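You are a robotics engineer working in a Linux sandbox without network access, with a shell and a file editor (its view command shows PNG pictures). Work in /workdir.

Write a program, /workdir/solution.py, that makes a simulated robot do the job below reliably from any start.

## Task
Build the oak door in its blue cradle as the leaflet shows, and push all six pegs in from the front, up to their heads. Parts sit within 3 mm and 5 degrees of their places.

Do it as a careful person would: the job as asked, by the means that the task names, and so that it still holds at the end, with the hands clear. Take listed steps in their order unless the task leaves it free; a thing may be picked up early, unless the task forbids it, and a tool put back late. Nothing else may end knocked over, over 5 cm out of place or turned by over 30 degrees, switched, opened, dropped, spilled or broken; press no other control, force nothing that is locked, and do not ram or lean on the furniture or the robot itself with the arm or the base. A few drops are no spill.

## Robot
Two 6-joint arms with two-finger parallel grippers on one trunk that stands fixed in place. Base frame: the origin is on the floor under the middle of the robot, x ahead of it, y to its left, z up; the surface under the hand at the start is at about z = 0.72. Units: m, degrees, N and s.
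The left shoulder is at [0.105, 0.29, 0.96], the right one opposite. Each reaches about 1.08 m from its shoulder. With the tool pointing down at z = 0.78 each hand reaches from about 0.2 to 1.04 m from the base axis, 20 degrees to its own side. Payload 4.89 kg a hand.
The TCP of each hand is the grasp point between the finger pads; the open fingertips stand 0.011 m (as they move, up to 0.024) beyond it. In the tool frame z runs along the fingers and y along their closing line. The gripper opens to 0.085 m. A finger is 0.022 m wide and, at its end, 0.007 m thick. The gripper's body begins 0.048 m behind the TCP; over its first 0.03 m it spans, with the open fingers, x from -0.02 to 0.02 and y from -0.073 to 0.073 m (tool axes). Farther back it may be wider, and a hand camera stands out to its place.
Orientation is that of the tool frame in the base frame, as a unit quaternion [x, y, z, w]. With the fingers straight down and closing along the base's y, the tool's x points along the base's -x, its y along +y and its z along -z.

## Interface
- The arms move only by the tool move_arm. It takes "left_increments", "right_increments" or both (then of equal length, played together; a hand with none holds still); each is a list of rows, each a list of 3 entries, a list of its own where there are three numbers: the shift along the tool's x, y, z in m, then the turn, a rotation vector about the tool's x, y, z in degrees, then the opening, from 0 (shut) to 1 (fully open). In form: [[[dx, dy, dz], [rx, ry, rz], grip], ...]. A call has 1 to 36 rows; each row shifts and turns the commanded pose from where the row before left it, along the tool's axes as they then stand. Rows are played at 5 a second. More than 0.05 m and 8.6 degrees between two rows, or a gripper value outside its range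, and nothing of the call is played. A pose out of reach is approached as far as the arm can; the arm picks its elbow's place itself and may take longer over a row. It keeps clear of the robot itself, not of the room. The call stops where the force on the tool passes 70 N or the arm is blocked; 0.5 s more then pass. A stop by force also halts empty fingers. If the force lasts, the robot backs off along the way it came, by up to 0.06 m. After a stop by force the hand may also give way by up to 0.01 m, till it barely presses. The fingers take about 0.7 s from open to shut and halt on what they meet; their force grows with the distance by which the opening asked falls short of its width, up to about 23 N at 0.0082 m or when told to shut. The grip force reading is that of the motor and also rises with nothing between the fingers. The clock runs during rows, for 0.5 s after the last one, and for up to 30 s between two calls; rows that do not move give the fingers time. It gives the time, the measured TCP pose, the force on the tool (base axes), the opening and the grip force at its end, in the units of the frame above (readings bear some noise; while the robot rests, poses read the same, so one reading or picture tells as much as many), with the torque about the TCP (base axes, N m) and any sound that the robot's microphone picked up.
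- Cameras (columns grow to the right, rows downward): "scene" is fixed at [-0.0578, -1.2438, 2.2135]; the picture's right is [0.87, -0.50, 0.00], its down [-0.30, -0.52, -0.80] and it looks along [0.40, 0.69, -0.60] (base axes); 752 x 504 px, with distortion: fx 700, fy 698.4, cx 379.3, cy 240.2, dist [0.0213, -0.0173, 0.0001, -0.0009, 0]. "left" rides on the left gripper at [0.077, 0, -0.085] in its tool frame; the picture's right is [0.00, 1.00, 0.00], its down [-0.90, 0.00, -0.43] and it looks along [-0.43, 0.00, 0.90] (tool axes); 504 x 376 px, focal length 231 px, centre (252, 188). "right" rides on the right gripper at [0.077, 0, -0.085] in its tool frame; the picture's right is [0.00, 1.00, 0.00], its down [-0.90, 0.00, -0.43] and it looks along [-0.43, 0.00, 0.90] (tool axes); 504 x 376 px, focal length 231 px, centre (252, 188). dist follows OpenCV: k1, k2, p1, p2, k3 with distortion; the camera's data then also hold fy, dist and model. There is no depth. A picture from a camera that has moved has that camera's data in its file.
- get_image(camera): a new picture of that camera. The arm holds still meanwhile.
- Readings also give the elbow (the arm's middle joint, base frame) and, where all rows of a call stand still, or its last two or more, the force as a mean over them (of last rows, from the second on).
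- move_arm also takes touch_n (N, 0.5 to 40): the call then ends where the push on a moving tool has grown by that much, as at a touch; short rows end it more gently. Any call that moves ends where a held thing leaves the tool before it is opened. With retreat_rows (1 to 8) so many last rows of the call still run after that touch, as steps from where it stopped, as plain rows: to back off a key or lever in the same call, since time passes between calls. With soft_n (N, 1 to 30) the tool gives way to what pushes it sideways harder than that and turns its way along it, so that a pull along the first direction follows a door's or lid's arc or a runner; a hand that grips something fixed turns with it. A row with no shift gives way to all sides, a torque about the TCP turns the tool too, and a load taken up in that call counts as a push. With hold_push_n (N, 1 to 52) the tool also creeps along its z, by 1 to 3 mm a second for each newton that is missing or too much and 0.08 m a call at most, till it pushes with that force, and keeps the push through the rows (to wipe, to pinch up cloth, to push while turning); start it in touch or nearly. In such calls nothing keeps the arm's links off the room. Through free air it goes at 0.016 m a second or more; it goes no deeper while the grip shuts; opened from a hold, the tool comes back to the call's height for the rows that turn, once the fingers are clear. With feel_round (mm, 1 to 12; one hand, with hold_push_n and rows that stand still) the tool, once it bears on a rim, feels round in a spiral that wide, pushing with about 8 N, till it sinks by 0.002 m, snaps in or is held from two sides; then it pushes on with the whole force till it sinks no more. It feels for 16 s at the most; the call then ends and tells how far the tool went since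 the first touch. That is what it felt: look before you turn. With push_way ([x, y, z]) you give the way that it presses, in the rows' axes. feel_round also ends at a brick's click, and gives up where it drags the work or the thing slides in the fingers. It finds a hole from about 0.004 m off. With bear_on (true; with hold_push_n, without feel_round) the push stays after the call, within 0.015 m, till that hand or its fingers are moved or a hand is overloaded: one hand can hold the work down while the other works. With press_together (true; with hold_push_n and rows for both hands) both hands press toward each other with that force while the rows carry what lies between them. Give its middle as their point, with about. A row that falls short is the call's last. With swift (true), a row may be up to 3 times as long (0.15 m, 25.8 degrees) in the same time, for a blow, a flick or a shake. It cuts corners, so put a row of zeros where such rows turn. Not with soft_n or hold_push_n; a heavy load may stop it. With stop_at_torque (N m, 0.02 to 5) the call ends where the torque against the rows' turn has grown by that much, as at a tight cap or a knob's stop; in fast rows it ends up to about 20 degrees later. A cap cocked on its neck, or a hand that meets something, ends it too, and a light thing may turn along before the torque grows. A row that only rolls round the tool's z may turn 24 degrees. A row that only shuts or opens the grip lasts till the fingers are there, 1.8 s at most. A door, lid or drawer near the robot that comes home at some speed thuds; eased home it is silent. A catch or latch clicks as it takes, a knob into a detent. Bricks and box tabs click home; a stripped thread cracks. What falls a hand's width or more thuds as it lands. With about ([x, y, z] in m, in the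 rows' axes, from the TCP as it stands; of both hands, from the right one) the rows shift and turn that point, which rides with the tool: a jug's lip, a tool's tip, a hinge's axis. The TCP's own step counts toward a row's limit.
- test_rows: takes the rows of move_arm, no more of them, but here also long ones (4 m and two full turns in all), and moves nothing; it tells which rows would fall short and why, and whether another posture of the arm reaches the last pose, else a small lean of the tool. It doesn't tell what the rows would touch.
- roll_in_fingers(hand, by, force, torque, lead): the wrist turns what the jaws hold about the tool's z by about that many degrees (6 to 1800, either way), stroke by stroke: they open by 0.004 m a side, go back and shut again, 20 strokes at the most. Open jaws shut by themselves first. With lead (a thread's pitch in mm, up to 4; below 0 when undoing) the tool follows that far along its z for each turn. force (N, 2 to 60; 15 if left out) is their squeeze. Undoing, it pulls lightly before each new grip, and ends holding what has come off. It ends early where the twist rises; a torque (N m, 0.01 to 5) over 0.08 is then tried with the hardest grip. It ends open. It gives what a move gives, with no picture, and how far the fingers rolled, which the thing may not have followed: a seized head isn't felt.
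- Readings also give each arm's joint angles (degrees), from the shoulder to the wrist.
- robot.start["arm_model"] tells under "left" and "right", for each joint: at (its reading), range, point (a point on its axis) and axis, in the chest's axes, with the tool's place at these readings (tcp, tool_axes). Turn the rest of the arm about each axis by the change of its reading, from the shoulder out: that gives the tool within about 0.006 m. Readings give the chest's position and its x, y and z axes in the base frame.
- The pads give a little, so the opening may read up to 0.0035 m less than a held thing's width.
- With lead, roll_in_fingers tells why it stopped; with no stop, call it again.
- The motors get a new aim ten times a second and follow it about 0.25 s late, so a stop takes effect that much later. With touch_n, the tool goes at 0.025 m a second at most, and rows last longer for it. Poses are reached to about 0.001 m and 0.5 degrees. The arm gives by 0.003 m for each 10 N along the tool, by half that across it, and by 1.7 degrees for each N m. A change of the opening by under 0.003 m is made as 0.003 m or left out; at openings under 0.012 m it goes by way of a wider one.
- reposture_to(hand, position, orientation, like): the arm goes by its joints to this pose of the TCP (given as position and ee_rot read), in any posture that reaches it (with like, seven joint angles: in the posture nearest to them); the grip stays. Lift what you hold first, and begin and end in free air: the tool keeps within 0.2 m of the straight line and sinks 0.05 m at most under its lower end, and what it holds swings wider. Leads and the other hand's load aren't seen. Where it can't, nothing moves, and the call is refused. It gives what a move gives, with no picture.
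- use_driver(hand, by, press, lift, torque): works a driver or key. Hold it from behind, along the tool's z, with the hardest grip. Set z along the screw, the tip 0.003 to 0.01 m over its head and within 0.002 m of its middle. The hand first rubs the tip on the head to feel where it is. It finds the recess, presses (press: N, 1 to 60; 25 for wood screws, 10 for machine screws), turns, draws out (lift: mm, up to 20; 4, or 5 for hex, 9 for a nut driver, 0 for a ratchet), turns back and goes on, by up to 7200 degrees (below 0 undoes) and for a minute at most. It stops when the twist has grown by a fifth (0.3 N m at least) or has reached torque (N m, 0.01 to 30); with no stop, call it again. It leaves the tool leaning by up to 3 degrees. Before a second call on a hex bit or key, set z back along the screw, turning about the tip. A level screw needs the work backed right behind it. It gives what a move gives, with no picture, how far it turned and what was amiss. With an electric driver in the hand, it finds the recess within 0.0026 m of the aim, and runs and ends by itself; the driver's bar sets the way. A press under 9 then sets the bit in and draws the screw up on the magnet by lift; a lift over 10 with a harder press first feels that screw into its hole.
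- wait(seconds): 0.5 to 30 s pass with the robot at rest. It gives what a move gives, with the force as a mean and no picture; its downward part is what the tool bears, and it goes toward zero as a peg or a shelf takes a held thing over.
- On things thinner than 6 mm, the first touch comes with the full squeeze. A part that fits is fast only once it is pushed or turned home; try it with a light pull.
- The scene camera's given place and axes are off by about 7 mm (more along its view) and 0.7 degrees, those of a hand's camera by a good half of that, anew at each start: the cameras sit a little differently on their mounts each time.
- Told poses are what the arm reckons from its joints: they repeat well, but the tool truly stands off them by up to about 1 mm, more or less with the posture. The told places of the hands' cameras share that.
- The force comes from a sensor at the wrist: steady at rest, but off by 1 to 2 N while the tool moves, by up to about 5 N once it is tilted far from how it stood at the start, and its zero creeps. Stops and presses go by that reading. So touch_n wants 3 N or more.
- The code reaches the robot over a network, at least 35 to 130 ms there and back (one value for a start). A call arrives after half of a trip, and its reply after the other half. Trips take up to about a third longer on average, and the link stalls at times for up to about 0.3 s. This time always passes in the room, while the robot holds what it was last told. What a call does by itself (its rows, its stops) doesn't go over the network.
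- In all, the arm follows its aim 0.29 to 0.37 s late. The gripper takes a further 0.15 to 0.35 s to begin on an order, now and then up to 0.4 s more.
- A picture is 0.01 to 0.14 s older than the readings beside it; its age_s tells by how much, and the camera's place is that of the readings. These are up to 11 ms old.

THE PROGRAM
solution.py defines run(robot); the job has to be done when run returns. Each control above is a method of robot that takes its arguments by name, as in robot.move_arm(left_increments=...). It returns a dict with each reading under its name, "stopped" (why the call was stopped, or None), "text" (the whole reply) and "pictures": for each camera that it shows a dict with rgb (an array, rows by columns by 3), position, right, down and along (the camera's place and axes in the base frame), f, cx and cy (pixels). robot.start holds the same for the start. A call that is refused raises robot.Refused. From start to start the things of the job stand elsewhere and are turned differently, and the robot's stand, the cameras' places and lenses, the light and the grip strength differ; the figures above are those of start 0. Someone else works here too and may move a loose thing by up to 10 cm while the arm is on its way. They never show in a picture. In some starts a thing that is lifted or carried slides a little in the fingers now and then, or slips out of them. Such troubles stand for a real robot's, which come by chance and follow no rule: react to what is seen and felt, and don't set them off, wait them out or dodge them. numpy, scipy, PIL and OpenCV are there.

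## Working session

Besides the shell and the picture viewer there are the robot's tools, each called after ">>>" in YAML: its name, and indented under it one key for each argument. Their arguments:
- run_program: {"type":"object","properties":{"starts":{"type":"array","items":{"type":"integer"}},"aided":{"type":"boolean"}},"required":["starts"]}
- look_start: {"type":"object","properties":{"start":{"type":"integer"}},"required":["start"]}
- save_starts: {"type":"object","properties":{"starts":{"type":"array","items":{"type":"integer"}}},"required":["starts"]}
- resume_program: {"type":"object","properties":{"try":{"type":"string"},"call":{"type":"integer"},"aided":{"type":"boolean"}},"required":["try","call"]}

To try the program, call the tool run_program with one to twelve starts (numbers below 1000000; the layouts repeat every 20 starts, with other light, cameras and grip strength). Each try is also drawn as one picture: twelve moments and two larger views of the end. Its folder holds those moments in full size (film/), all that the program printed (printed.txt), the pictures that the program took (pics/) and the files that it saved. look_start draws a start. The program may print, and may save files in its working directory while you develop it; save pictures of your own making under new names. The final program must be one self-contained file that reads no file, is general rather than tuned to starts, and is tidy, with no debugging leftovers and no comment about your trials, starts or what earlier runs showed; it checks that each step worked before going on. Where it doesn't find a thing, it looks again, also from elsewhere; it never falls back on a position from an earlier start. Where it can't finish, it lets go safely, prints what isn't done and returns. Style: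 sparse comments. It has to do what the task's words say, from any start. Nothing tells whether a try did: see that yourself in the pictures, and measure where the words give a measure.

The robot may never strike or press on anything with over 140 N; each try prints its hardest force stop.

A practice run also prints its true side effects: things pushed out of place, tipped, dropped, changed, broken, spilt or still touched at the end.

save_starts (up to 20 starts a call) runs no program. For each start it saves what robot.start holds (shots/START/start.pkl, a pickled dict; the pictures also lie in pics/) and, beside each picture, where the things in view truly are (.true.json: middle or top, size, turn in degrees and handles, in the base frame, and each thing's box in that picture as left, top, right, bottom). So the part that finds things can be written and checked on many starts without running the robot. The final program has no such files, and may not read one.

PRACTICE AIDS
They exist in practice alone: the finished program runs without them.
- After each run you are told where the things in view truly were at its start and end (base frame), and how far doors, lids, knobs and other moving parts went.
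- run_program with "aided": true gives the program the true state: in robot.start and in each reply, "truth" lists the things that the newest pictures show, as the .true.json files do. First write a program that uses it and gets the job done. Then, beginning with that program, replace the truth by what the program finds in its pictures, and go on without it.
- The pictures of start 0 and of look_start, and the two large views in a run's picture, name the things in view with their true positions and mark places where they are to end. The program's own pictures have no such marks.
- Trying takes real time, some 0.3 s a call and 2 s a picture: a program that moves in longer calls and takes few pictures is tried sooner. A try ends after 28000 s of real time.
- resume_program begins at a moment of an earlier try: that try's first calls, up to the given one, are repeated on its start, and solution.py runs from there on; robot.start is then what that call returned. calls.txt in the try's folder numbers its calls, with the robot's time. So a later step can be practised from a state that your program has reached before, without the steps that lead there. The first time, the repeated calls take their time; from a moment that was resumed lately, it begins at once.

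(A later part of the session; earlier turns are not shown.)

```bash
cd /workdir && ls -la . src dev && wc -l src/*.py && cat src/a_shapes.py
```

```text
.:
total 104
drwxr-xr-x  9 agent agent  4096 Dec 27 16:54 .
drwxr-xr-x 22 root  root   4096 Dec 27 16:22 ..
drwxr-xr-x  2 agent agent  4096 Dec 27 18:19 dev
drwxr-xr-x  2 agent agent  4096 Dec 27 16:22 pics
drwxr-xr-x 32 agent agent  4096 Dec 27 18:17 runs
drwxr-xr-x 22 agent agent  4096 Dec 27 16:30 shots
-rw-r--r--  1 agent agent 69560 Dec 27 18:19 solution.py
drwxr-xr-x  2 agent agent  4096 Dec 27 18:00 src
drwxr-xr-x  3 agent agent  4096 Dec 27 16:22 start0
drwxr-xr-x  2 agent agent  4096 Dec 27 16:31 v

dev:
total 144
drwxr-xr-x 2 agent agent 4096 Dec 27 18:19 .
drwxr-xr-x 9 agent agent 4096 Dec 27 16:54 ..
-rw-r--r-- 1 agent agent 2092 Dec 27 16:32 base0.py
-rw-r--r-- 1 agent agent 3496 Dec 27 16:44 base1.py
-rw-r--r-- 1 agent agent 1604 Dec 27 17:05 collect.py
-rw-r--r-- 1 agent agent   69 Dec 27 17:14 dev.sh
-rw-r--r-- 1 agent agent  426 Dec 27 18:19 ed.py
-rw-r--r-- 1 agent agent 2296 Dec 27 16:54 feas.py
-rw-r--r-- 1 agent agent 8141 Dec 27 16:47 fit.py
-rw-r--r-- 1 agent agent  273 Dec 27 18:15 fz.py
-rw-r--r-- 1 agent agent  818 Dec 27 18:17 fz2.py
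-rw-r--r-- 1 agent agent 1606 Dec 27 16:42 kin.py
-rw-r--r-- 1 agent agent 3258 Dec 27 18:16 ld.py
-rwxr-xr-x 1 agent agent  240 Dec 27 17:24 lg.sh
-rw-r--r-- 1 agent agent 1615 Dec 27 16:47 m1.py
-rw-r--r-- 1 agent agent 3872 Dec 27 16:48 m2.py
-rw-r--r-- 1 agent agent 1161 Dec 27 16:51 m3.py
-rw-r--r-- 1 agent agent 1098 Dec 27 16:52 m4.py
-rw-r--r-- 1 agent agent   46 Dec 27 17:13 mk.sh
-rw-r--r-- 1 agent agent  756 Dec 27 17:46 mkx.py
-rw-r--r-- 1 agent agent  907 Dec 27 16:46 show.py
-rwxr-xr-x 1 agent agent  420 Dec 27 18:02 sum.sh
-rw-r--r-- 1 agent agent  835 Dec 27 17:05 t1.py
-rw-r--r-- 1 agent agent  916 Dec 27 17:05 t2.py
-rw-r--r-- 1 agent agent  440 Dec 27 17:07 t3.py
-rw-r--r-- 1 agent agent 1280 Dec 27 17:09 t4.py
-rw-r--r-- 1 agent agent  997 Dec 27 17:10 t5.py
-rw-r--r-- 1 agent agent 1217 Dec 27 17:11 t6.py
-rw-r--r-- 1 agent agent 2412 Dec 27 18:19 t7.py
-rw-r--r-- 1 agent agent 6535 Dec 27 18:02 wrap.py
-rw-r--r-- 1 agent agent  757 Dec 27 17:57 x1.py
-rw-r--r-- 1 agent agent  415 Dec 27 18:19 x2.py
-rw-r--r-- 1 agent agent 2228 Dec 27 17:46 x_peg.py
-rw-r--r-- 1 agent agent  796 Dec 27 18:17 x_reach.py

src:
total 88
drwxr-xr-x 2 agent agent  4096 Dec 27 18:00 .
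drwxr-xr-x 9 agent agent  4096 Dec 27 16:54 ..
-rw-r--r-- 1 agent agent  8314 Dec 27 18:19 a_shapes.py
-rw-r--r-- 1 agent agent  7477 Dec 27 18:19 b_arm.py
-rw-r--r-- 1 agent agent 10417 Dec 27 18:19 c_vision.py
-rw-r--r-- 1 agent agent  5757 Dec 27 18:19 d_hand.py
-rw-r--r-- 1 agent agent  4363 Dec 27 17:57 e_find.py
-rw-r--r-- 1 agent agent  5773 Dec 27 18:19 f_steps.py
-rw-r--r-- 1 agent agent  5852 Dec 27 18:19 g_bench.py
-rw-r--r-- 1 agent agent 15072 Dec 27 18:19 h_job.py
  212 src/a_shapes.py
  158 src/b_arm.py
  195 src/c_vision.py
  112 src/d_hand.py
   89 src/e_find.py
  113 src/f_steps.py
  127 src/g_bench.py
  288 src/h_job.py
 1294 total
"""Builds the oak door in its cradle. Lengths are in mm and angles in degrees."""
import itertools
from collections import namedtuple
from functools import cached_property, lru_cache

import cv2
import numpy as np
from scipy.linalg import block_diag
from scipy.ndimage import gaussian_filter1d
from scipy.sparse.csgraph import dijkstra
from scipy.spatial import ConvexHull
from scipy.spatial.distance import cdist
from scipy.spatial.transform import Rotation

X, Y, Z = np.eye(3)
inv = np.linalg.inv
norm = np.linalg.norm


class Trouble(Exception):
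    """A step did not work out."""


# ---------------------------------------------------------------- geometry

def shift(*v):
    T = np.eye(4)
    T[:3, 3] = np.ravel(v)
    return T


def turn(axis, angle=1.0):
    T = np.eye(4)
    T[:3, :3] = Rotation.from_rotvec(np.multiply(axis, angle), degrees=True).as_matrix()
    return T


def frame(origin, x, y, z):
    T = shift(origin)
    T[:3, :3] = Rotation.from_matrix(np.c_[x, y, z]).as_matrix()
    return T


def twist(v):
    """The pose for a shift and a rotation vector, or for each row of them."""
    v = np.asarray(v, float)
    T = np.tile(np.eye(4), v.shape[:-1] + (1, 1))
    T[..., :3, :3], T[..., :3, 3] = Rotation.from_rotvec(v[..., 3:], degrees=True).as_matrix(), v[..., :3]
    return T


def untwist(T):
    return np.r_[T[:3, 3], Rotation.from_matrix(T[:3, :3]).as_rotvec(degrees=True)]


def between(A, B, share):
    return A @ twist(untwist(inv(A) @ B) * share)


def apply(T, points):
    return np.asarray(points) @ T[..., :3, :3].swapaxes(-1, -2) + (T[:3, 3] if T.ndim == 2 else T[:, None, :3, 3])


def span(v):
    return (-v, v) if np.isscalar(v) else sorted(v)


def box(x, y, z, chamfer=0):
    lo, hi = np.transpose([span(x), span(y), span(z)])
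    signs = np.array(list(itertools.product((-1, 1), repeat=3)))
    cuts = chamfer * (1 - np.eye(3)) if chamfer else [0]
    return np.vstack([(lo + hi) / 2 + signs * ((hi - lo) / 2 - cut) for cut in cuts])


def ring(x, y, z, radius, sides=10):
    a = np.linspace(0, 2 * np.pi, sides + 1)
    radius = radius / np.cos(np.pi / sides)
    return np.c_[np.full(sides + 1, x), y + radius * np.cos(a), z + radius * np.sin(a)]


class Shape:
    """A union of convex solids, with its edges cut into short pieces for fitting to pictures."""

    def __init__(self, solids, lines=(), bounds=None, piece=8, edged=None, profile=()):
        hulls = [ConvexHull(s) for s in solids]
        planes = [np.unique(h.equations.round(6), axis=0) for h in hulls]
        self.planes = np.array([np.resize(p, (max(map(len, planes)), 4)) for p in planes])
        self.bounds = np.array([[b.min(0), b.max(0)] for b in bounds or solids])
        self.lo, self.hi = self.bounds[:, 0].min(0), self.bounds[:, 1].max(0)
        self.corners = box(*zip(self.lo, self.hi))
        self.crate = np.r_[np.c_[np.eye(3), -self.hi], np.c_[-np.eye(3), self.lo]][None]
        ends = [h.points[np.delete(h.simplices[a], k)]
                for h in hulls[:edged] for a, others in enumerate(h.neighbors) for k, b in enumerate(others)
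                if a < b and h.equations[a, :3] @ h.equations[b, :3] < 0.95]
        cut = self.cut([e for e in ends if norm(e[1] - e[0]) > 3.9], piece)
        if len(cut):
            cut = cut[np.unique(cut[:, 0].round(1), axis=0, return_index=True)[1]]
            cut = cut[self.creased(cut[:, 0], cut[:, 1])]
        drawn = self.cut([line[i:i + 2] for line in lines for i in range(len(line) - 1)], piece)
        rings = [ring(x, 0, 0, radius, 16)[1:] for x, radius in profile]
        turned = self.cut([end for a, b in zip(rings, rings[1:]) for end in zip(a, b)], piece)
        self.points, self.steps = np.concatenate([cut, drawn, turned]).transpose(1, 0, 2)
        # A line along a turned surface shows only where the eye grazes it.
        normals = np.cross(turned[:, 1], np.cross(turned[:, 0], X))
        self.normals = np.r_[np.zeros((len(cut) + len(drawn), 3)), normals / norm(normals, axis=1, keepdims=True)]

    @staticmethod
    def cut(ends, piece):
        out = []
        for a, b in np.array(ends, float):
            n = max(1, round(norm(b - a) / piece))
            out += [(a + (b - a) * (i + 0.5) / n, (b - a) / n) for i in range(n)]
        return np.reshape(out, (-1, 2, 3))

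    def creased(self, points, steps):
        u = np.cross(steps, (0.53, 0.31, 0.79))
        v = np.cross(steps, u)
        u, v = (0.3 * w / norm(w, axis=1, keepdims=True) for w in (u, v))
        filled = sum(self.holds(points + np.cos(a) * u + np.sin(a) * v) for a in np.arange(24) * np.pi / 12 + 0.05)
        return (filled < 23) & (abs(filled - 12) > 1)

    def holds(self, points):
        return ((self.planes[..., :3] @ points.T + self.planes[..., 3:]).max(1) < 1e-3).any(0).astype(int)

    def hides(self, eye, points):
        hit = np.ones(len(points), bool)
        for planes in (self.crate, self.planes):
            start = (planes[..., :3] @ eye + planes[..., 3] + 0.1)[..., None]
            rate = planes[..., :3] @ (points[hit] - eye).T
            inward = rate < -1e-9
            t = -start / np.where(inward, rate, np.maximum(rate, 1e-9))
            hit[hit] = (np.where(inward, t, 0).max(1).clip(0) < np.where(inward, 1, t).min(1).clip(None, 1)).any(0)
        return hit


class Body:
    def __init__(self, shape, pose):
        self.shape, self.pose = shape, pose

    def corners(self):
        return apply(self.pose, self.shape.corners)


def hidden(eye, points, bodies):
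    hit = np.zeros(len(points), bool)
    for body in bodies:
        into = inv(body.pose)
        hit[~hit] = body.shape.hides(apply(into, eye), apply(into, points[~hit]))
    return hit


# ---------------------------------------------------------------- the kit
# In every part's frame x runs through the door, y along it and z up; a peg points along x.

PITCH = 157.5
JOINTS = (PITCH, 0, -PITCH)
SIDES = (-1, 1)


def cradle_shape():
    solids = [box(44.7, 214.7, (0, 11.6))]
    for s in SIDES:
        solids += [box(30, (58 * s, 102 * s), (11.6, 50)), box(20, (181 * s, 200 * s), (8, 68), 3)]
        solids += [box((11.4 * t, 30 * t), (58 * s, 102 * s), (47, 84), 3) for t in SIDES]
    return Shape(solids)


def stile_shape():
    solids = [box(4.3, 180, (-22.5, -9))]
    for s in SIDES:
        solids += [box((4.3 * s, 11 * s), 180, 22.5), box(4.3, (14.4 * s, (PITCH - 14.4) * s), (-9, 14.5)),
                   box(4.3, ((PITCH + 14.4) * s, 180 * s), (-9, 14.5))]
    return Shape(solids, [ring(11 * s, y, 5.5, 3.9) for s in SIDES for y in JOINTS], [box(11, 180, 22.5)])


def rail_shape(grooves):
    solids = [box(4.3, (-14, 14 if grooves == 2 else 22.5), 65)]
    for s in SIDES:
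        solids += [box((4.3 * s, 11 * s), 22.5, 65),
                   np.vstack([box(4, 14, (65 * s, 91 * s)), box(2, 11.2, (91 * s, 95 * s))])]
    holes = [ring(4 * s, 0, 82 * t, 4.5) for s in SIDES for t in SIDES]
    return Shape(solids, holes, [box(11, 22.5, 65), box(4, 14, 95)])


def peg_shape():
    profile = [(-2.5, 3.6), (12.5, 3.6), (19.5, 2.1)]
    shaft = np.vstack([ring(x, 0, 0, radius - 0.3, 8) for x, radius in profile])
    return Shape([box((-19.5, -2.5), 5, 5), shaft], [ring(19.5, 0, 0, 2, 6)], piece=4, edged=1, profile=profile)


CRADLE = cradle_shape()
STILE = stile_shape()
END_RAIL = rail_shape(1)
CENTRE_RAIL = rail_shape(2)
PANEL = Shape([box(3.8, 63, 72.5, 2.2), box(7, 41, 52.5, 3.1)])
PEG = peg_shape()
PEG_HEAD = Shape([box((-19.5, -2.5), 5, 5)], piece=5)
PLATE = Shape([box(45, 215, (0, 14))])

# What holds a part before it is picked, in that part's frame.
RAIL_RACK = Shape([box((4.5 * s, 20 * s), 38, (-103, -65)) for s in SIDES], edged=0)
PANEL_RACK = Shape([box((4.5 * s, 14 * s), 72, (-78, -55)) for s in SIDES], edged=0)
PEG_BLOCK = Shape([box((-2.5, 22), 20, (-33, 12))], edged=0)

TABLE = Shape([box(900, 900, (-100, 0))], edged=0)
LEAFLET = Shape([box((x, 500), 900, (0, z)) for x, z in ((85, 80), (110, 160), (145, 290))], edged=0)
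UNSEEN = Shape([box(900, 900, (0, 215))], edged=0)

HALF_TURNS = [turn(axis, 180) for axis in (X, Y, Z)]
SYMMETRY = {STILE: [np.eye(4), HALF_TURNS[2]], END_RAIL: [np.eye(4), HALF_TURNS[1]],
            CENTRE_RAIL: [np.eye(4)] + HALF_TURNS, PANEL: [np.eye(4)] + HALF_TURNS,
            PEG: [turn(X, a) for a in (0, 90, 180, 270)]}
```

```bash
cd /workdir && cat src/b_arm.py src/c_vision.py
```

```text
# ---------------------------------------------------------------- arm model and path planning

UPPER, FORE, OFFSET, WRIST, TOOL = 425, 392, 134, 100, 242
LIMITS = np.array([[-165, 165], [-90, 107], [13, 158], [-60, 265], [20, 160], [-171, 171]])
JOINT_WEIGHTS = np.array([1, 1, 1, 0.5, 0.4, 0.25])
OPEN = 85
ROUGH_HAND = np.array([(0, 0, -10, 55), (0, 0, -70, 75), (75, 0, -100, 35), (0, 0, -140, 50), (0, 0, -200, 45)])


def fingertip(width):
    """How far the fingertips stand beyond the TCP."""
    return np.sqrt(57.2 ** 2 - (width / 2 - 5.5) ** 2) - 32.9


@lru_cache(None)
def hand_balls(width):
    """The hand as spheres (x, y, z, radius) in the tool frame, and how many of them are the fingers'."""
    half, tip = width / 2, fingertip(width)
    balls = []
    for s in SIDES:
        balls += [(x, s * (half + 3.6), tip - z, 3.7) for x in (-7.5, 0, 7.5) for z in np.linspace(3.5, 35, 6)]
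        balls += [(x, s * (half + 9), tip - z, 4.5) for x in (-4, 4) for z in np.linspace(10, 35, 4)]
        balls += [(x, s * (half + y), tip - 44, 8) for x in (-11.5, 0, 11.5) for y in (9, 18, 27)]
        for t in np.linspace(0, 1, 5):
            outer = s * ((half + 23) * (1 - t) + (54 + 0.11 * width) * t)
            balls += [(x, outer, tip - 46 - 45 * t, 9) for x in (-10, 0, 10)]
    fingers = len(balls)
    balls += [(x, y, -58, 10) for x in (-10, 0, 10) for y in (-16, 0, 16)]
    balls += [(0, y, -78, 21) for y in (-22, 0, 22)]
    balls += [(27 * np.cos(a), 27 * np.sin(a), -105, 11) for a in np.arange(12) * np.pi / 6]
    balls += [(0, 0, -z, 41) for z in (128, 150, 175, 200)]
    balls += [(83, 0, -97, 22), (58, 0, -112, 10), (44, 0, -118, 10)]
    balls += [(-43, y, -z, 15) for y in (-10, 10) for z in (91, 110)]
    return np.array(balls, float), fingers


def carried_balls(shape, pose):
    """Spheres along the edges of a held part."""
    points = [a + (b - a) * t for lo, hi in shape.bounds for a, b in itertools.combinations(box(*zip(lo, hi)), 2)
              if np.count_nonzero(a != b) == 1 for t in np.linspace(0, 1, int(norm(b - a) // 25) + 2)]
    points = np.unique(np.round(points, 1), axis=0)
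    return np.c_[apply(pose, points), np.zeros(len(points))]


class Chain:
    """Kinematics of one arm; the right one is the left one's mirror image."""

    def __init__(self, side, base):
        self.mirror = np.array([1, 1 if side == "left" else -1, 1])
        self.base = np.asarray(base)

    def joints(self, T):
        """The joint angles for a tool pose, or None beyond the arm's reach or limits."""
        x, z = T[:3, 0] * self.mirror, T[:3, 2] * self.mirror
        w = (T[:3, 3] - self.base) * self.mirror - TOOL * z
        if np.hypot(*w[:2]) < 2 * OFFSET:
            return None
        heading = np.arctan2(w[1], w[0]) + np.arcsin(OFFSET / np.hypot(*w[:2]))
        h = np.array([np.cos(heading), np.sin(heading), 0])
        n = np.cross(h, Z)
        a = np.cross(n, z)
        a /= norm(a) + 1e-12
        u, v = (w - WRIST * a) @ h, (w - WRIST * a) @ Z
        bend = (u * u + v * v - UPPER ** 2 - FORE ** 2) / (2 * UPPER * FORE)
        if abs(bend) > 1:
            return None
        elbow = np.arccos(bend)
        lift = np.arctan2(u, v) - np.arctan2(FORE * np.sin(elbow), UPPER + FORE * bend)
        q = np.degrees([-heading, lift, elbow, lift + elbow + np.arctan2(a[2], a @ h),
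                        np.arccos(np.clip(n @ z, -1, 1)), np.arctan2(np.cross(a, x) @ z, -a @ x)])
        return q if ((q > LIMITS[:, 0]) & (q < LIMITS[:, 1])).all() else None

    def forward(self, qs):
        """Tool poses for rows of joint angles, with the centres and radii of spheres round the links."""
        q = np.radians(np.atleast_2d(qs)).T[..., None]
        sin, cos = np.sin, np.cos
        h = cos(q[0]) * X - sin(q[0]) * Y
        n = np.cross(h, Z)
        elbow = UPPER * (sin(q[1]) * h + cos(q[1]) * Z)
        wrist = elbow + FORE * (sin(q[1] + q[2]) * h + cos(q[1] + q[2]) * Z)
        a = cos(q[3] - q[1] - q[2]) * h + sin(q[3] - q[1] - q[2]) * Z
        z = cos(q[4]) * n + sin(q[4]) * np.cross(a, n)
        x = sin(q[5]) * np.cross(z, a) - cos(q[5]) * a
        knee = wrist + OFFSET * n
        centre = knee + WRIST * a
        links = [(138 * n + t * elbow, 70) for t in np.linspace(0.2, 1, 7)]
        links += [(elbow + t * (wrist - elbow), 55) for t in np.linspace(0, 1, 9)]
        links += [(wrist - 30 * n, 52), (wrist + 50 * n, 48), (knee, 50), (knee - 30 * a, 48), (knee + 50 * a, 46),
                  (centre, 50), (centre - 25 * z, 48)]
        T = np.tile(np.eye(4), (len(h), 1, 1))
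        T[:, :3, 0], T[:, :3, 2] = x * self.mirror, z * self.mirror
        T[:, :3, 1] = np.cross(T[:, :3, 2], T[:, :3, 0])
        T[:, :3, 3] = (centre + TOOL * z) * self.mirror + self.base
        return T, np.stack([p for p, _ in links], 1) * self.mirror + self.base, np.array([r for _, r in links])

    def balls(self, qs, tool_balls):
        T, links, radii = self.forward(qs)
        centres = np.concatenate([apply(T, tool_balls[:, :3]), links], 1)
        return centres.reshape(-1, 3), np.tile(np.r_[tool_balls[:, 3], radii], len(T))


def clearance(centres, radii, bodies):
    """The least distance from some spheres to some bodies."""
    least = np.inf
    for body in bodies:
        local = apply(inv(body.pose), centres)
        for lo, hi in body.shape.bounds:
            out = np.maximum(lo - local, local - hi)
            distance = np.sqrt((out.clip(0) ** 2).sum(1)) + out.max(1).clip(None, 0)
            least = min(least, (distance - radii).min())
    return least


def gap(some, others):
    """The least distance between two sets of spheres."""
    (centres, radii), (other_centres, other_radii) = some, others
    outside = np.maximum(other_centres.min(0) - centres, centres - other_centres.max(0)).max(1)
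    near = outside < 100 + radii
    return (cdist(centres[near], other_centres) - other_radii - radii[near, None]).min(initial=60)


def joint_line(a, b, step):
    return np.linspace(a, b, int(np.ceil(abs((b - a) * JOINT_WEIGHTS).max() / step)) + 1)


def find_path(chain, start, goal, room):
    """Joint waypoints to the goal, over and around what is in the way; room(qs) is their clearance."""
    needed = min(12, 0.7 * room([start]) - 1, 0.7 * room([goal]) - 1, room([start]) - 1)

    def free(a, b):
        line = joint_line(a, b, 0.8)
        return room(line[::5]) >= needed and room(line) >= needed

    if free(start, goal):
        return [start, goal]
    nodes = [start, goal]
    for T in chain.forward([start, goal, (start + goal) / 2])[0]:
        for up, back, aside in itertools.product((0, 60, 150, 260), (0, 60, 150), (0, -130, 130)):
            q = chain.joints(shift(-back, aside, up) @ T) if up or back else None
            if q is not None and room([q]) >= 14:
                nodes.append(q)
    lengths, checked = cdist(nodes * JOINT_WEIGHTS, nodes * JOINT_WEIGHTS, "chebyshev") + 8, set()
    for _ in range(300):
        before, route = dijkstra(lengths, indices=1, return_predecessors=True)[1], [0]
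        while before[route[-1]] >= 0:
            route.append(before[route[-1]])
        if route[-1] != 1:
            break
        for i, j in zip(route, route[1:]):
            if (i, j) not in checked and not free(nodes[i], nodes[j]):
                lengths[i, j] = lengths[j, i] = np.inf
                break
            checked.add((i, j))
        else:
            return [nodes[i] for i in route]
    return None


# ---------------------------------------------------------------- fitting shapes to pictures

ARM_ERROR = (0.5, 0.1)
COARSE, FINE = (4, 3, 2, 1.5, 1, 1), (2, 1.5, 1, 0.8)


@lru_cache(None)
def hand_shape(width):
    """What a hand hides from the cameras, with the edges of its pads as lines."""
    half, tip = width / 2, fingertip(width)
    solids, lines = [box(38, 42, (-240, -78)), box(20, 45, (-78, -48))], []
    for s in SIDES:
        solids += [box(11, (s * half, s * (half + 8)), (tip - 38, tip + 1)),
                   box(11, (s * (half + 8), s * (half + 16)), (tip - 38, tip)),
                   np.r_[box(21, (s * (half + 1), s * (half + 30)), (tip - 50, tip - 37)),
                         box(21, (s * 10, s * 72), (tip - 95, tip - 85))]]
        lines += [[(11, s * (half + 1.5), tip - 37.7), (11, s * (half + 1.5), tip - 6.7)],
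                  [(11, s * (half + 6.65), tip - 37.7), (11, s * (half + 6.65), tip - 13.7)],
                  [(11, s * (half + 1.5), tip - 37.7), (11, s * (half + 6.65), tip - 37.7)]]
    return Shape(solids, lines, piece=4, edged=0)


def camera_pose(picture):
    return frame(np.multiply(picture["position"], 1000), picture["right"], picture["down"], picture["along"])


class View:
    """A picture from a hand's camera, with the pose of that hand."""

    def __init__(self, picture, mount, hands):
        self.image = np.asarray(picture["rgb"], np.float32)
        self.focal, self.centre = picture["f"], np.array([picture["cx"], picture["cy"]]) - 0.5
        self.mount, self.hands, self.hand = mount, hands, hands[0]

    def camera(self):
        return self.hand.pose @ self.mount.pose

    def project(self, points):
        local = apply(inv(self.camera()), points)
        return local[..., :2] / np.maximum(local[..., 2:], 1) * self.focal + self.centre

    def eye(self):
        return self.camera()[:3, 3]

    def shows(self, points, bodies):
        pixels = self.project(points)
        shown = ((pixels > 5) & (pixels < np.subtract(self.image.shape[1::-1], 6))).all(1)
        shown[shown] = ~hidden(self.eye(), points[shown], self.hands + bodies)
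        return shown

    def covered(self, bodies):
        """A mask of the pixels that these bodies take up."""
        rows, columns = self.image.shape[:2]
        pixels = np.dstack(np.meshgrid(np.arange(0.5, columns, 2), np.arange(0.5, rows, 2)))
        rays = np.c_[(pixels.reshape(-1, 2) - self.centre) / self.focal, np.ones(pixels.size // 2)]
        mask = hidden(self.eye(), apply(self.camera(), 2000 * rays), bodies).reshape(pixels.shape[:2])
        return cv2.dilate(cv2.resize(mask.astype(np.float32), (columns, rows)), np.ones((3, 3)))

    def edges(self, points, steps, reach):
        """For each piece of edge: the nearest edge in the picture, its normal and how clear it is."""
        pixels, along = self.project(points), self.project(points + steps / 2) - self.project(points - steps / 2)
        length = norm(along, axis=1) + 1e-6
        normals = along[:, ::-1] * (-1, 1) / length[:, None]
        offsets = np.arange(-2 * reach - 2, 2 * reach + 2.01, 0.25)
        grid = (pixels[:, None, None] + along[:, None, None] * np.linspace(-0.4, 0.4, 7)[:, None, None]
                + normals[:, None, None] * offsets[:, None]).astype(np.float32).reshape(len(points), -1, 2)
        samples = cv2.remap(self.image, grid, None, cv2.INTER_CUBIC, borderMode=cv2.BORDER_REPLICATE)
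        profile = samples.reshape(len(points), 7, -1, 3).mean(1)
        slope = 4 * norm(gaussian_filter1d(profile, 2, axis=1, order=1, mode="nearest"), axis=2)
        before, here, after = slope[:, :-2], slope[:, 1:-1], slope[:, 2:]
        merit = here * ((here > before) & (here >= after)) * np.exp(-0.5 * (offsets[1:-1] / reach) ** 2)
        best = np.arange(len(points)), merit.argmax(1)
        before, here, after = before[best], here[best], after[best]
        offset = offsets[1:-1][best[1]] + (before - after) / np.minimum(before - 2 * here + after, -1e-6) / 8
        clear = np.clip((here - 4) / 25, 0, 1) * (merit[best] > 0)
        return np.where(clear > 0, offset, 0), normals, clear, np.clip((length - 1) / 6, 0, 1)

    def outline(self, body, scene):
        points, steps = apply(body.pose, body.shape.points), body.shape.steps @ body.pose[:3, :3].T
        rays = body.shape.points - apply(inv(body.pose), self.eye())
        shown = abs((rays * body.shape.normals).sum(1)) < 0.2 * norm(rays, axis=1)
        if body is not self.hand:
            shown[shown] = self.shows(points[shown], list(dict.fromkeys([body] + scene)))
        return points[shown], steps[shown]

    def match(self, body, scene, reach):
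        points, steps = self.outline(body, scene)
        return (points, *self.edges(points, steps, reach)) if len(points) else None

    @cached_property
    def grain(self):
        """The direction of the picture's edges as a doubled angle, weighted by how clear they are."""
        smooth = np.log(cv2.GaussianBlur(self.image, (0, 0), 0.7) + 20)
        across, down = (cv2.Sobel(smooth, -1, *way) / 8 for way in ((1, 0), (0, 1)))
        field = np.dstack([(down ** 2 - across ** 2).sum(2), (-2 * across * down).sum(2)])
        return cv2.GaussianBlur(field / (norm(field, axis=2, keepdims=True) + 0.002), (0, 0), 0.7)

    def sweep(self, body, scene, motions):
        """How well a body's edges agree with the picture after each of many small motions, and the most they could."""
        points, steps = self.outline(body, scene)
        if not len(points):
            return np.zeros(len(motions)), 0
        along = (self.project(points + steps / 2) - self.project(points - steps / 2)) @ (1, 1j) + 1e-6
        size = np.minimum(abs(along), 8)
        wanted = size * (along / abs(along)) ** 2
        scores = []
        for some in np.array_split(motions, len(motions) // 2000 + 1):
            seen = cv2.remap(self.grain, self.project(apply(some, points)).astype(np.float32), None, cv2.INTER_LINEAR)
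            scores.append(seen[..., 0] @ wanted.real + seen[..., 1] @ wanted.imag)
        return np.concatenate(scores), size.sum()


def lattice(reach, step=2):
    """Twists on a grid round zero."""
    reach = np.r_[reach, np.zeros(6 - len(reach))]
    axes = [np.arange(-(r // s), r // s + 1) * s for r, s in zip(reach, np.broadcast_to(step, 6))]
    return np.stack(np.meshgrid(*axes), -1).reshape(-1, 6)


def snap(views, body, scene, twists, about=np.eye(4), reluctance=0):
    """Moves a body by the twist after which its edges agree best with the pictures, and tells how well they do."""
    motions = about @ twist(twists) @ inv(about)
    scores, most = map(sum, zip(*(view.sweep(body, scene, motions) for view in views)))
    sizes = norm(twists / (abs(twists).max(0) + 1e-6), axis=1)
    best = (scores - reluctance * sizes * (most + 1)).argmax()
    body.pose = motions[best] @ body.pose
    return scores[best] / (most + 40)


def evidence(views, body, scene):
    """Grows with each edge that the pictures show and shrinks with each that they don't."""
    score, most = map(sum, zip(*(view.sweep(body, scene, np.eye(4)[None]) for view in views)))
    return score[0] - 0.2 * most


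def align_mount(views):
    """Shifts a camera on its mount until the finger pads show where they are."""
    shifts = twist(lattice((11, 11, 20), 1))
    scores = sum(view.sweep(view.hand, [], view.camera() @ shifts @ inv(view.camera()))[0] for view in views)
    views[0].mount.pose = views[0].mount.pose @ inv(shifts[scores.argmax()])


def firmness(sigma, within=np.eye(4)):
    """Inverse covariance of a body's pose, from how far it may shift and turn in a frame that it stands within."""
    rates = np.array([untwist(within @ twist(1e-3 * way) @ inv(within)) for way in np.eye(6)]) * 1e3
    return rates / np.repeat(sigma, 6 // len(sigma)) ** 2 @ rates.T


def fit(views, loose, scene, anchors=(), reaches=FINE, arm_error=ARM_ERROR):
    """Moves the loose bodies, given with how far they may be off, until their edges lie on those seen."""
    bodies = [b for b in loose if b.shape] + list(anchors)
    scene = list(dict.fromkeys(scene + bodies))
    loose = {**loose, **{view.hand: arm_error for view in views}}
    slot = {body: slice(6 * i, 6 * i + 6) for i, body in enumerate(loose)}
    prior = block_diag(*(sigma if np.ndim(sigma) == 2 else firmness(sigma) for sigma in loose.values()))
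    first = {body: inv(body.pose) for body in loose}
    for reach in reaches:
        rows = [np.zeros((0, len(prior) + 2))]
        for view in views:
            camera = view.camera()
            for body in bodies + [view.hand] * (view.mount in loose):
                found = view.match(body, scene, reach)
                if found is None:
                    continue
                points, offsets, normals, clear, size = found
                local = apply(inv(camera), points)
                pull = np.c_[normals, -(normals * local[:, :2]).sum(1) / local[:, 2]] * view.focal / local[:, 2:]
                block = np.c_[np.zeros((len(points), len(prior))), offsets, clear * size / (1 + clear @ size / 30)]
                for mover, T, sign in ((body, body.pose, 1), (view.hand, view.hand.pose, -1), (view.mount, camera, -1)):
                    if mover in loose:
                        g = pull @ camera[:3, :3].T @ T[:3, :3]
                        block[:, slot[mover]] += sign * np.c_[g, np.radians(np.cross(apply(inv(T), points), g))]
                rows.append(block)
        rows = np.vstack(rows)
        J, offsets, weights = rows[:, :-2], rows[:, -2], rows[:, -1]
        moved, step = np.concatenate([untwist(first[b] @ b.pose) for b in loose]), np.zeros(len(prior))
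        for _ in range(6):
            weighted = J.T * (4 * weights / (1 + ((J @ step - offsets) / (0.45 * reach)) ** 2) ** 2)
            step = np.linalg.solve(weighted @ J + prior, weighted @ offsets - prior @ moved)
        for body in loose:
            body.pose = body.pose @ twist(step[slot[body]])


def support(views, body, scene):
    """The share of a body's edges that the pictures bear out, and how many pieces of edge do so."""
    good = total = 0
    for view in views:
        found = view.match(body, scene, 1)
        if found:
            _, offsets, _, clear, size = found
            good += (np.sqrt(clear) * np.exp(-(offsets / 0.8) ** 2)) @ size
            total += size.sum()
    return good / (total + 1), good
```

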